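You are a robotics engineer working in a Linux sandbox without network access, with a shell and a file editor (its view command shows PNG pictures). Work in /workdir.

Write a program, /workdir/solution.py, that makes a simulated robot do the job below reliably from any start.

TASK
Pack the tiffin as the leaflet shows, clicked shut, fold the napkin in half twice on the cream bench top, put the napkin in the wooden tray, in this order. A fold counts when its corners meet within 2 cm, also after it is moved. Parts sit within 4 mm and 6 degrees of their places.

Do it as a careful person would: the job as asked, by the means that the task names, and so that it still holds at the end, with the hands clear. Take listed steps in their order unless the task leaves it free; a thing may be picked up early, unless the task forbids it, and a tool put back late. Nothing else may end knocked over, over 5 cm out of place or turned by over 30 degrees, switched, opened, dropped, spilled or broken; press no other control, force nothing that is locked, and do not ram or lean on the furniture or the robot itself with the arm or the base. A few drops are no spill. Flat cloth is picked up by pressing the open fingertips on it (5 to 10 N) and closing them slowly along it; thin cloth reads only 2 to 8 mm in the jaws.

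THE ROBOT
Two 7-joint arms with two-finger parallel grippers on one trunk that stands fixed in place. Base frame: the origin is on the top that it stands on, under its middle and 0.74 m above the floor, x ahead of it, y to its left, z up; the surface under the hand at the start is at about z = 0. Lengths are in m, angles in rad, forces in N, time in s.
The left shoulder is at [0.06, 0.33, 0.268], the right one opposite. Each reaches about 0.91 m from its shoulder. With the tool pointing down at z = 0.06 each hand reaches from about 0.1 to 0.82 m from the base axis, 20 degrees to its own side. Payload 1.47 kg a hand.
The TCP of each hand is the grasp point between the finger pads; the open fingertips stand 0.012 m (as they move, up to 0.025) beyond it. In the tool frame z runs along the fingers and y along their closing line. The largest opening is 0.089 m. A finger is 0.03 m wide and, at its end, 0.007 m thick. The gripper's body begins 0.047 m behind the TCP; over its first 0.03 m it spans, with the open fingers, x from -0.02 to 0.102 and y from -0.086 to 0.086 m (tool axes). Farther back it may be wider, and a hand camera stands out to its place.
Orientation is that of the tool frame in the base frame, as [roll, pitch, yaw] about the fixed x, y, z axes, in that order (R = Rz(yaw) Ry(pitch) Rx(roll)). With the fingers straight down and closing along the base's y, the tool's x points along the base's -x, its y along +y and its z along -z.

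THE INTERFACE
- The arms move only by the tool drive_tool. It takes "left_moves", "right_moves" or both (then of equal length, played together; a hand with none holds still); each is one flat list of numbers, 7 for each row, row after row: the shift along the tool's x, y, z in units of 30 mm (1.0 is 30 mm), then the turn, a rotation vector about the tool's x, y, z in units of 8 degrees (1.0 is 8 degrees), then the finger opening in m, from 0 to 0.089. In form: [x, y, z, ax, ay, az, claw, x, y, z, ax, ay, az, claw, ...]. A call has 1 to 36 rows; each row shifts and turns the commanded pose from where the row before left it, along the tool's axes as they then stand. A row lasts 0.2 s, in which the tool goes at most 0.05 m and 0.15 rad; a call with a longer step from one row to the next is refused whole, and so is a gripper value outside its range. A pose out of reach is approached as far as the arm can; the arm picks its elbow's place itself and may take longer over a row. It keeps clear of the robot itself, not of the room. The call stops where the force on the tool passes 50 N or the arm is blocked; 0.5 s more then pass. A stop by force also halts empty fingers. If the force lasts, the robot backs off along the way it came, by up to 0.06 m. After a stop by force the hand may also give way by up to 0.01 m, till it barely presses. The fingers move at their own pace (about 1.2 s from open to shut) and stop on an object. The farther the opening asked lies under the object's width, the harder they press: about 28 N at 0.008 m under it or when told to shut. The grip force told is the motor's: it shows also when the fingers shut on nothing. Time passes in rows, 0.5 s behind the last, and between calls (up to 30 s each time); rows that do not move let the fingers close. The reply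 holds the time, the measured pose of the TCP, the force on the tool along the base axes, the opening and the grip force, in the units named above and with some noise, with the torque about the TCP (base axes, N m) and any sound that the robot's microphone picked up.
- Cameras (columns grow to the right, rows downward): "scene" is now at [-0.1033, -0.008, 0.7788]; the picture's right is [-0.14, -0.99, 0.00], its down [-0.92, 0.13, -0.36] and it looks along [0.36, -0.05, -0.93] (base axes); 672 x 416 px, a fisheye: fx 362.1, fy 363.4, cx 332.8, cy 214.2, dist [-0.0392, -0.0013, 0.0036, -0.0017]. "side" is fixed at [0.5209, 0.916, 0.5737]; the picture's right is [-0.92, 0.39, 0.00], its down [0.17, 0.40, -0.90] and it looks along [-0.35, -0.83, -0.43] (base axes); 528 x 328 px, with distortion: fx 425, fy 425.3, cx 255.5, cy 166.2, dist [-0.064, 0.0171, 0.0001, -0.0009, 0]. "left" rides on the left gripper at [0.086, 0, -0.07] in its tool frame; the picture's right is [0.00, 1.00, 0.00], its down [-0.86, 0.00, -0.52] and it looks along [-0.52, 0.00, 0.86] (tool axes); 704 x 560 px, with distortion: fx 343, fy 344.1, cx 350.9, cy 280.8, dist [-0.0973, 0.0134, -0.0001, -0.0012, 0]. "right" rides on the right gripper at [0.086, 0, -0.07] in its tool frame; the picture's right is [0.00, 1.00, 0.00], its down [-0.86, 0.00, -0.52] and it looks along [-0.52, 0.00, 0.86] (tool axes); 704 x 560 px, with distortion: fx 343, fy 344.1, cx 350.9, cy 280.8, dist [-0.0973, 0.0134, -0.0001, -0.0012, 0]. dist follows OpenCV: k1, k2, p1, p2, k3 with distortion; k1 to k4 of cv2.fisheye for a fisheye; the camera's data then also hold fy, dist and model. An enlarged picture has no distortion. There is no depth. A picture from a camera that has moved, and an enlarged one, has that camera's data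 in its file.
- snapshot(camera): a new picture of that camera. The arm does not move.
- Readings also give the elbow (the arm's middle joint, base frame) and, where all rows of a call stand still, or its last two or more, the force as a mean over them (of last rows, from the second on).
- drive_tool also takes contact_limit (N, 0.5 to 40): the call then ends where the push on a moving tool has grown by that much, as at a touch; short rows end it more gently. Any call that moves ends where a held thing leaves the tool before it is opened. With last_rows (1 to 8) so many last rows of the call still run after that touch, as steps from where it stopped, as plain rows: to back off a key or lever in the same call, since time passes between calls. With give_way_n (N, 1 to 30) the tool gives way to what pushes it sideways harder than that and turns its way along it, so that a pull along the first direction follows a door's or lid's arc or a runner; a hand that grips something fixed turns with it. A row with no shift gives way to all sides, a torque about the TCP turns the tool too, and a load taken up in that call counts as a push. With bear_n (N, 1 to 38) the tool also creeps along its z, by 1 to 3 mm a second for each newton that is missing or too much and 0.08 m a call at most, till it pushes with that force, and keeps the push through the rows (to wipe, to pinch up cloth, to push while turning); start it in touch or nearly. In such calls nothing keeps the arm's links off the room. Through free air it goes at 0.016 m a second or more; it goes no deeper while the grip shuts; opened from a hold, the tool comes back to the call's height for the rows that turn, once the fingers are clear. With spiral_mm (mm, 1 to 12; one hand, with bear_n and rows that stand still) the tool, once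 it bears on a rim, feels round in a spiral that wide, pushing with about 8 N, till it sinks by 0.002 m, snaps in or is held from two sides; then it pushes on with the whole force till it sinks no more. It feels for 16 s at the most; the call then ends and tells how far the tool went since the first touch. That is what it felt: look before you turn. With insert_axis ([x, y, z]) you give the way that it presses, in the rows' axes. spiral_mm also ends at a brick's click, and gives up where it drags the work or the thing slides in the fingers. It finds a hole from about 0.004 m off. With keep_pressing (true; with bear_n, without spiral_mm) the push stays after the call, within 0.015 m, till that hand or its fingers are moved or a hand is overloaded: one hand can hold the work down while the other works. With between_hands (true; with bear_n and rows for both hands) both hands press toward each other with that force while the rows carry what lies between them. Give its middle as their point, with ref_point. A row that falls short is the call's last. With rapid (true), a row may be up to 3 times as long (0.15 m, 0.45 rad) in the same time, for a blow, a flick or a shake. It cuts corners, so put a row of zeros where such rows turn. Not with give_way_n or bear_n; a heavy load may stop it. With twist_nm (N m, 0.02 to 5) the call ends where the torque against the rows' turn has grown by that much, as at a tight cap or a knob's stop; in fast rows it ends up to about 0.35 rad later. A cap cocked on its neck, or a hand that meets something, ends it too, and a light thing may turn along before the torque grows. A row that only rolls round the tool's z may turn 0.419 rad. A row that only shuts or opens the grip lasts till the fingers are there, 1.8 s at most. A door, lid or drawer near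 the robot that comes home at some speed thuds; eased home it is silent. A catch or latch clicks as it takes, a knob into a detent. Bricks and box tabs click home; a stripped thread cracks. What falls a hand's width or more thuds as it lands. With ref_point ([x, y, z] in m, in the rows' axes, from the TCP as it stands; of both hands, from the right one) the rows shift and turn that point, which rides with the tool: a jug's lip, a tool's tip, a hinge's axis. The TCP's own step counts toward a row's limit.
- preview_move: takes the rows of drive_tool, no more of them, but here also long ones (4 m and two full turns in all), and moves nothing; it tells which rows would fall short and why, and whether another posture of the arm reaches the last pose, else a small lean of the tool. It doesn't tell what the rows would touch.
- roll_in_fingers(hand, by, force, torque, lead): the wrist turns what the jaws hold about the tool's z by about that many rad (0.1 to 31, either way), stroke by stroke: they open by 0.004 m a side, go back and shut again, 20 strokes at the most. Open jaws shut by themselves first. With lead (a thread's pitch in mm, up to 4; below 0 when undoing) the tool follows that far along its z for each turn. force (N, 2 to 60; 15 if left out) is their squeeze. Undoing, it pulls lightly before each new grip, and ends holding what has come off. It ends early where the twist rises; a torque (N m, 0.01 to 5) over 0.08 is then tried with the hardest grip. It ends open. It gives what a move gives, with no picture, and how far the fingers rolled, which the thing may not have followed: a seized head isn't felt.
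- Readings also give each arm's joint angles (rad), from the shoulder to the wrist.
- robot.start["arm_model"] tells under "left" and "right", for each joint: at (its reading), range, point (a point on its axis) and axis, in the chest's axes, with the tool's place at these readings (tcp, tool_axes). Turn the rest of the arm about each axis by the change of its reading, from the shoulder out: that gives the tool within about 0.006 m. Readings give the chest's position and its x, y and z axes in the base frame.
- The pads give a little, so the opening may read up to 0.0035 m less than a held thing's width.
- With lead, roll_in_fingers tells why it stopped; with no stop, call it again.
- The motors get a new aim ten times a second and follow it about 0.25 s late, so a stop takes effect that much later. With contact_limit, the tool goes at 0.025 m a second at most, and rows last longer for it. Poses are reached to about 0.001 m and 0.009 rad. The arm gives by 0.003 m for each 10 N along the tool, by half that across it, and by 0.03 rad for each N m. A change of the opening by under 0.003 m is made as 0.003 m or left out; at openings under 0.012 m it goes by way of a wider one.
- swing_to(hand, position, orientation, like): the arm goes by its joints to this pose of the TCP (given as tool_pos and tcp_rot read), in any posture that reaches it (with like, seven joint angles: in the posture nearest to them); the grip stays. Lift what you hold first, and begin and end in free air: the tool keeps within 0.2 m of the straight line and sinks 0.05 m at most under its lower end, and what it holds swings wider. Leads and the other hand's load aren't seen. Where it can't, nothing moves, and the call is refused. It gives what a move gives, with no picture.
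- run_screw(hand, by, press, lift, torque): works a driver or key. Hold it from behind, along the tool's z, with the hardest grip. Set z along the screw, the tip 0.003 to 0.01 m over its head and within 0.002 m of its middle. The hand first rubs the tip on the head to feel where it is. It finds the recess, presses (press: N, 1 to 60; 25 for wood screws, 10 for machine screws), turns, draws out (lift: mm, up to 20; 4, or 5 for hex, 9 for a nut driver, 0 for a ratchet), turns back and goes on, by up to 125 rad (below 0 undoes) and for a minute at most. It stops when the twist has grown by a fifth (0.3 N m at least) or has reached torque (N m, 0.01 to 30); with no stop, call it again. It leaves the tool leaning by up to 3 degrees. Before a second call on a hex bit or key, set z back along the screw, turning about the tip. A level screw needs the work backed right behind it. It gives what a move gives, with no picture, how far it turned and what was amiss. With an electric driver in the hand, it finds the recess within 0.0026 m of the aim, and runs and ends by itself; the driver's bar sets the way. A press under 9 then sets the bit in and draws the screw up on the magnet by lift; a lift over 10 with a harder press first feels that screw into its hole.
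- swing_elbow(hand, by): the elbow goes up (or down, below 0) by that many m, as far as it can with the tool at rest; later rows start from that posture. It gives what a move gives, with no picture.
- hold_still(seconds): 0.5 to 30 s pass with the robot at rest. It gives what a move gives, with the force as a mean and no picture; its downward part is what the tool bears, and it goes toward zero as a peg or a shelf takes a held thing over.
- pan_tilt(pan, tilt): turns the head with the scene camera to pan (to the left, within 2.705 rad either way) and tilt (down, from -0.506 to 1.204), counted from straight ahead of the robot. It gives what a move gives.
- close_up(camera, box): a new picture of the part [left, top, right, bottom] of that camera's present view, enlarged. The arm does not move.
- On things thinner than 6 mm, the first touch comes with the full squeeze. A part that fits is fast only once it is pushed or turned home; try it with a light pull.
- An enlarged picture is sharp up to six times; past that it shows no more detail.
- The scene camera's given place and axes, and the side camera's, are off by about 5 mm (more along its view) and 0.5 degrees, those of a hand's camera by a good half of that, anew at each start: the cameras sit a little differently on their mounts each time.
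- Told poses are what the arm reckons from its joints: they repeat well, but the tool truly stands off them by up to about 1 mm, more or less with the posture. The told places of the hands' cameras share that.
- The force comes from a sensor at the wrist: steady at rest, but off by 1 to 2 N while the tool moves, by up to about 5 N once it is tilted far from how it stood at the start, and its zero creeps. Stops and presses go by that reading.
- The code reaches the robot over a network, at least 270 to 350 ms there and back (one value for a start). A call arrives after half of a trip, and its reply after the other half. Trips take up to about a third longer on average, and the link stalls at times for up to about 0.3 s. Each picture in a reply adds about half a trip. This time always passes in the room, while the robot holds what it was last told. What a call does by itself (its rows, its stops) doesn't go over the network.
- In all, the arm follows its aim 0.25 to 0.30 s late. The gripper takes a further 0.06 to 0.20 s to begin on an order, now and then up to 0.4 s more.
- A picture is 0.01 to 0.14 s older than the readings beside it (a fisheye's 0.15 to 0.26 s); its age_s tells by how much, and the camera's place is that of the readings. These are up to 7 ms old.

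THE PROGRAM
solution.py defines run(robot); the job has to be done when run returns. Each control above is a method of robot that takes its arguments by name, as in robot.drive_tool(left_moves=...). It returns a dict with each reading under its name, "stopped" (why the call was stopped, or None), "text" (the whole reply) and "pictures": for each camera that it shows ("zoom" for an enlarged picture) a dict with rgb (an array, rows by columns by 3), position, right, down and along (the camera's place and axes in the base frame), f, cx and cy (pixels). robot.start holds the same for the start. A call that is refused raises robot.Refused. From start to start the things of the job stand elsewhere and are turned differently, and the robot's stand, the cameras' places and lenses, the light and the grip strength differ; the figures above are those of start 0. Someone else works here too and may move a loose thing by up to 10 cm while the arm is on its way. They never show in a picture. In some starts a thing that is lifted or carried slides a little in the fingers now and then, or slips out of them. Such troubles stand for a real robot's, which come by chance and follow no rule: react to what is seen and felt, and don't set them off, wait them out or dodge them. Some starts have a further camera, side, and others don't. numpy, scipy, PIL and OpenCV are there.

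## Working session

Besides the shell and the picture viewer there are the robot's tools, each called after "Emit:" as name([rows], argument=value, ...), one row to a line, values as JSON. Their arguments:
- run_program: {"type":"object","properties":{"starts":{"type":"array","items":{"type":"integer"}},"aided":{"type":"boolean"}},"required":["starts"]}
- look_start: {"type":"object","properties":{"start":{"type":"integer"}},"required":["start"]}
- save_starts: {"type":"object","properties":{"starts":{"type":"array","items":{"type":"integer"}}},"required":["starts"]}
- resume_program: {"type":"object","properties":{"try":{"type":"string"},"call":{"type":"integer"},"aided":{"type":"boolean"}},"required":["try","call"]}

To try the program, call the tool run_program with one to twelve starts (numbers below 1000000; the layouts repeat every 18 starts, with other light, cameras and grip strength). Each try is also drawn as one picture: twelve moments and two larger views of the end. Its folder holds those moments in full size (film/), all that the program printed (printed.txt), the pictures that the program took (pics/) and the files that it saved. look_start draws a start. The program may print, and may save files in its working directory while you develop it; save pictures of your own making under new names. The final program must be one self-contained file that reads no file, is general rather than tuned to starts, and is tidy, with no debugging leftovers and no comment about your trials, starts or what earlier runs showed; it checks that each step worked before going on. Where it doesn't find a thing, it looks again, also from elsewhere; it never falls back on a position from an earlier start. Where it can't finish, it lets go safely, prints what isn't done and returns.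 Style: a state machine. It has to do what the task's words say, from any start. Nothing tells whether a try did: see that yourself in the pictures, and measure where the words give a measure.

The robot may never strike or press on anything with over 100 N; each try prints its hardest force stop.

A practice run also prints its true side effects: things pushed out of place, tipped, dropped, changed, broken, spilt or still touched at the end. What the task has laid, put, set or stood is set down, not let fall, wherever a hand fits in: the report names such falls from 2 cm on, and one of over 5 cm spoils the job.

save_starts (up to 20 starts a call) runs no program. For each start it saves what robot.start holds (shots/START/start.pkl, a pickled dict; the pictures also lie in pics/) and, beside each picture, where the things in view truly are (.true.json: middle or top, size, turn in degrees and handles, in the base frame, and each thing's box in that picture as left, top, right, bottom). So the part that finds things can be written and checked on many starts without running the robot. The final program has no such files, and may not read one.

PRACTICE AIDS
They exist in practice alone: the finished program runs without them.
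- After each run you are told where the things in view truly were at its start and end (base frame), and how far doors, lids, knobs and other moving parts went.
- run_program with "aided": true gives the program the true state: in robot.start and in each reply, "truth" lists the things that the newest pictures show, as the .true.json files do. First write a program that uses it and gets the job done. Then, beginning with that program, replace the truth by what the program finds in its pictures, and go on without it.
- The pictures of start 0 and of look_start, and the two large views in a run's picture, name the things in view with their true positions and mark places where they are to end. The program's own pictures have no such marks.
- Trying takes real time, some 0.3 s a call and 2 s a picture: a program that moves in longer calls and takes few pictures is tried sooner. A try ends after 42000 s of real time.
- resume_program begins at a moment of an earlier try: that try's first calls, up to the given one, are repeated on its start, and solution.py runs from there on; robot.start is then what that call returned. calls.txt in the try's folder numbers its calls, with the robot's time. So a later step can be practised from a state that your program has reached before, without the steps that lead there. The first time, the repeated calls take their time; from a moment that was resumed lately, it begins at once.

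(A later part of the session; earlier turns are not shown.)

View /workdir/v/a.png

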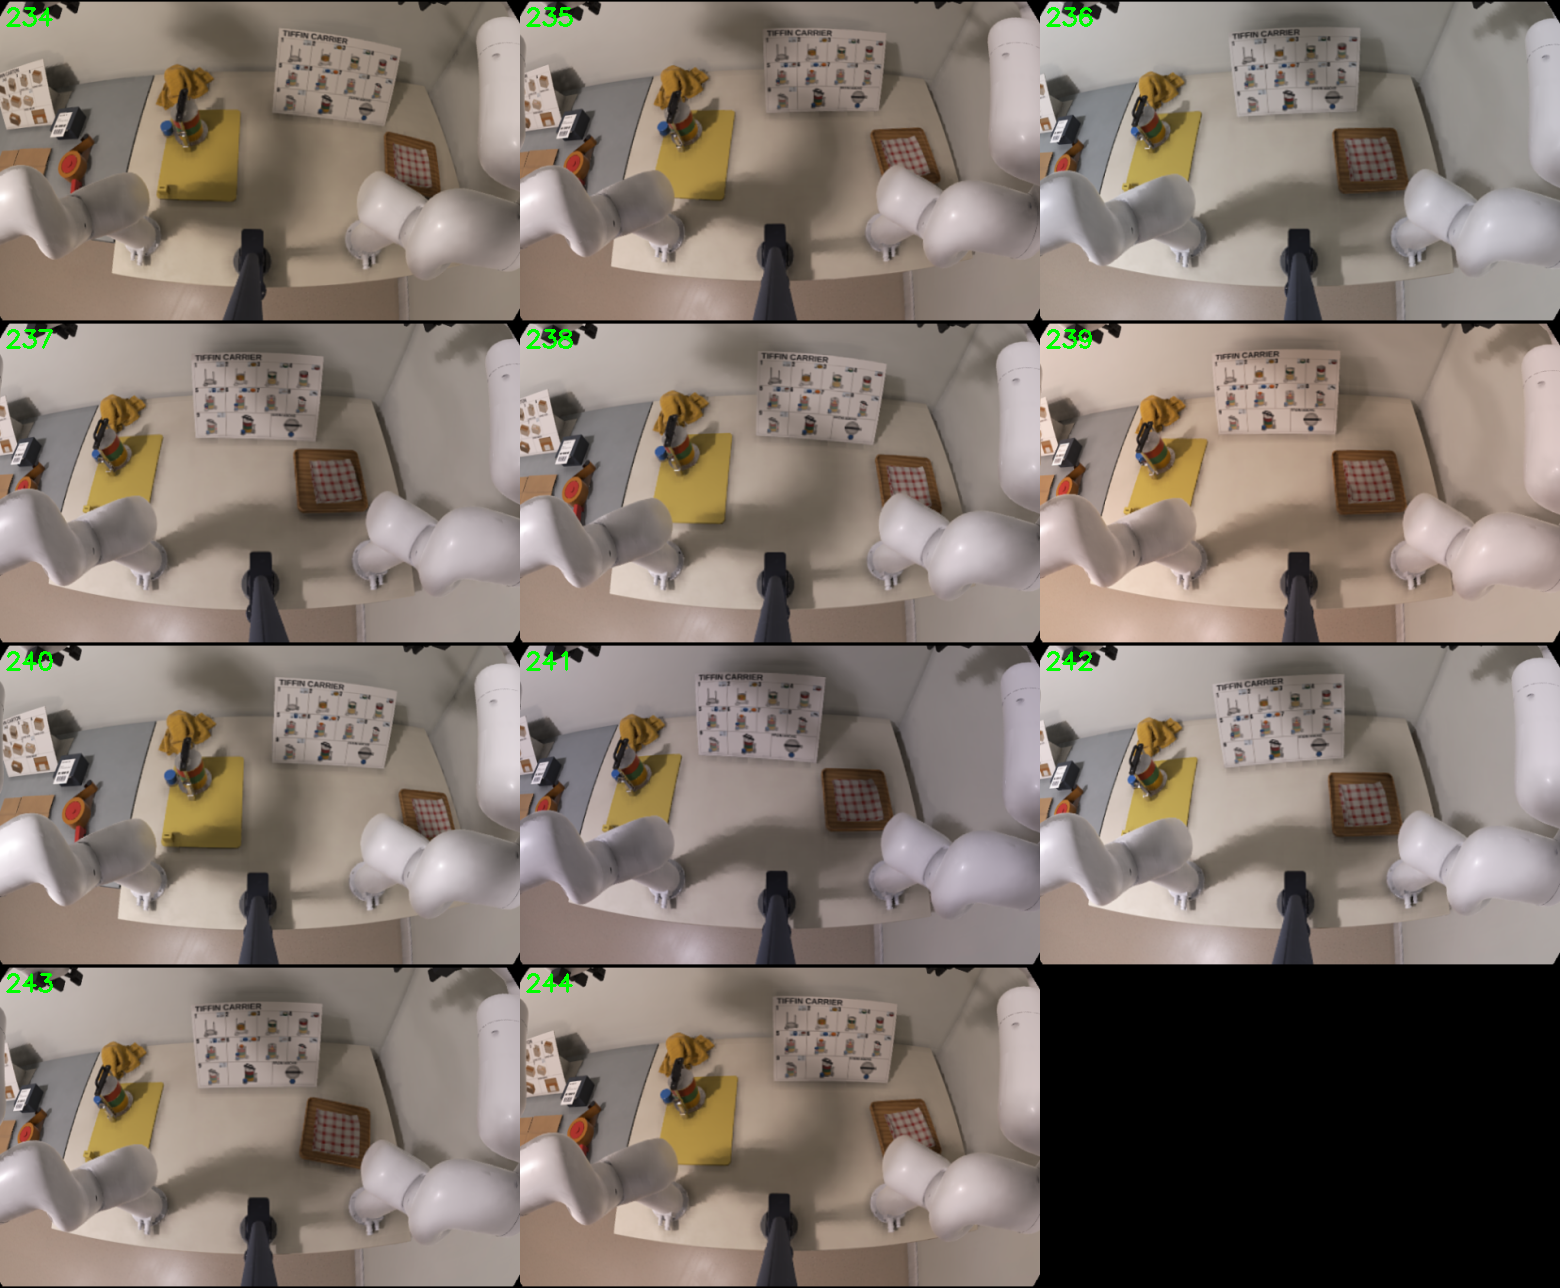

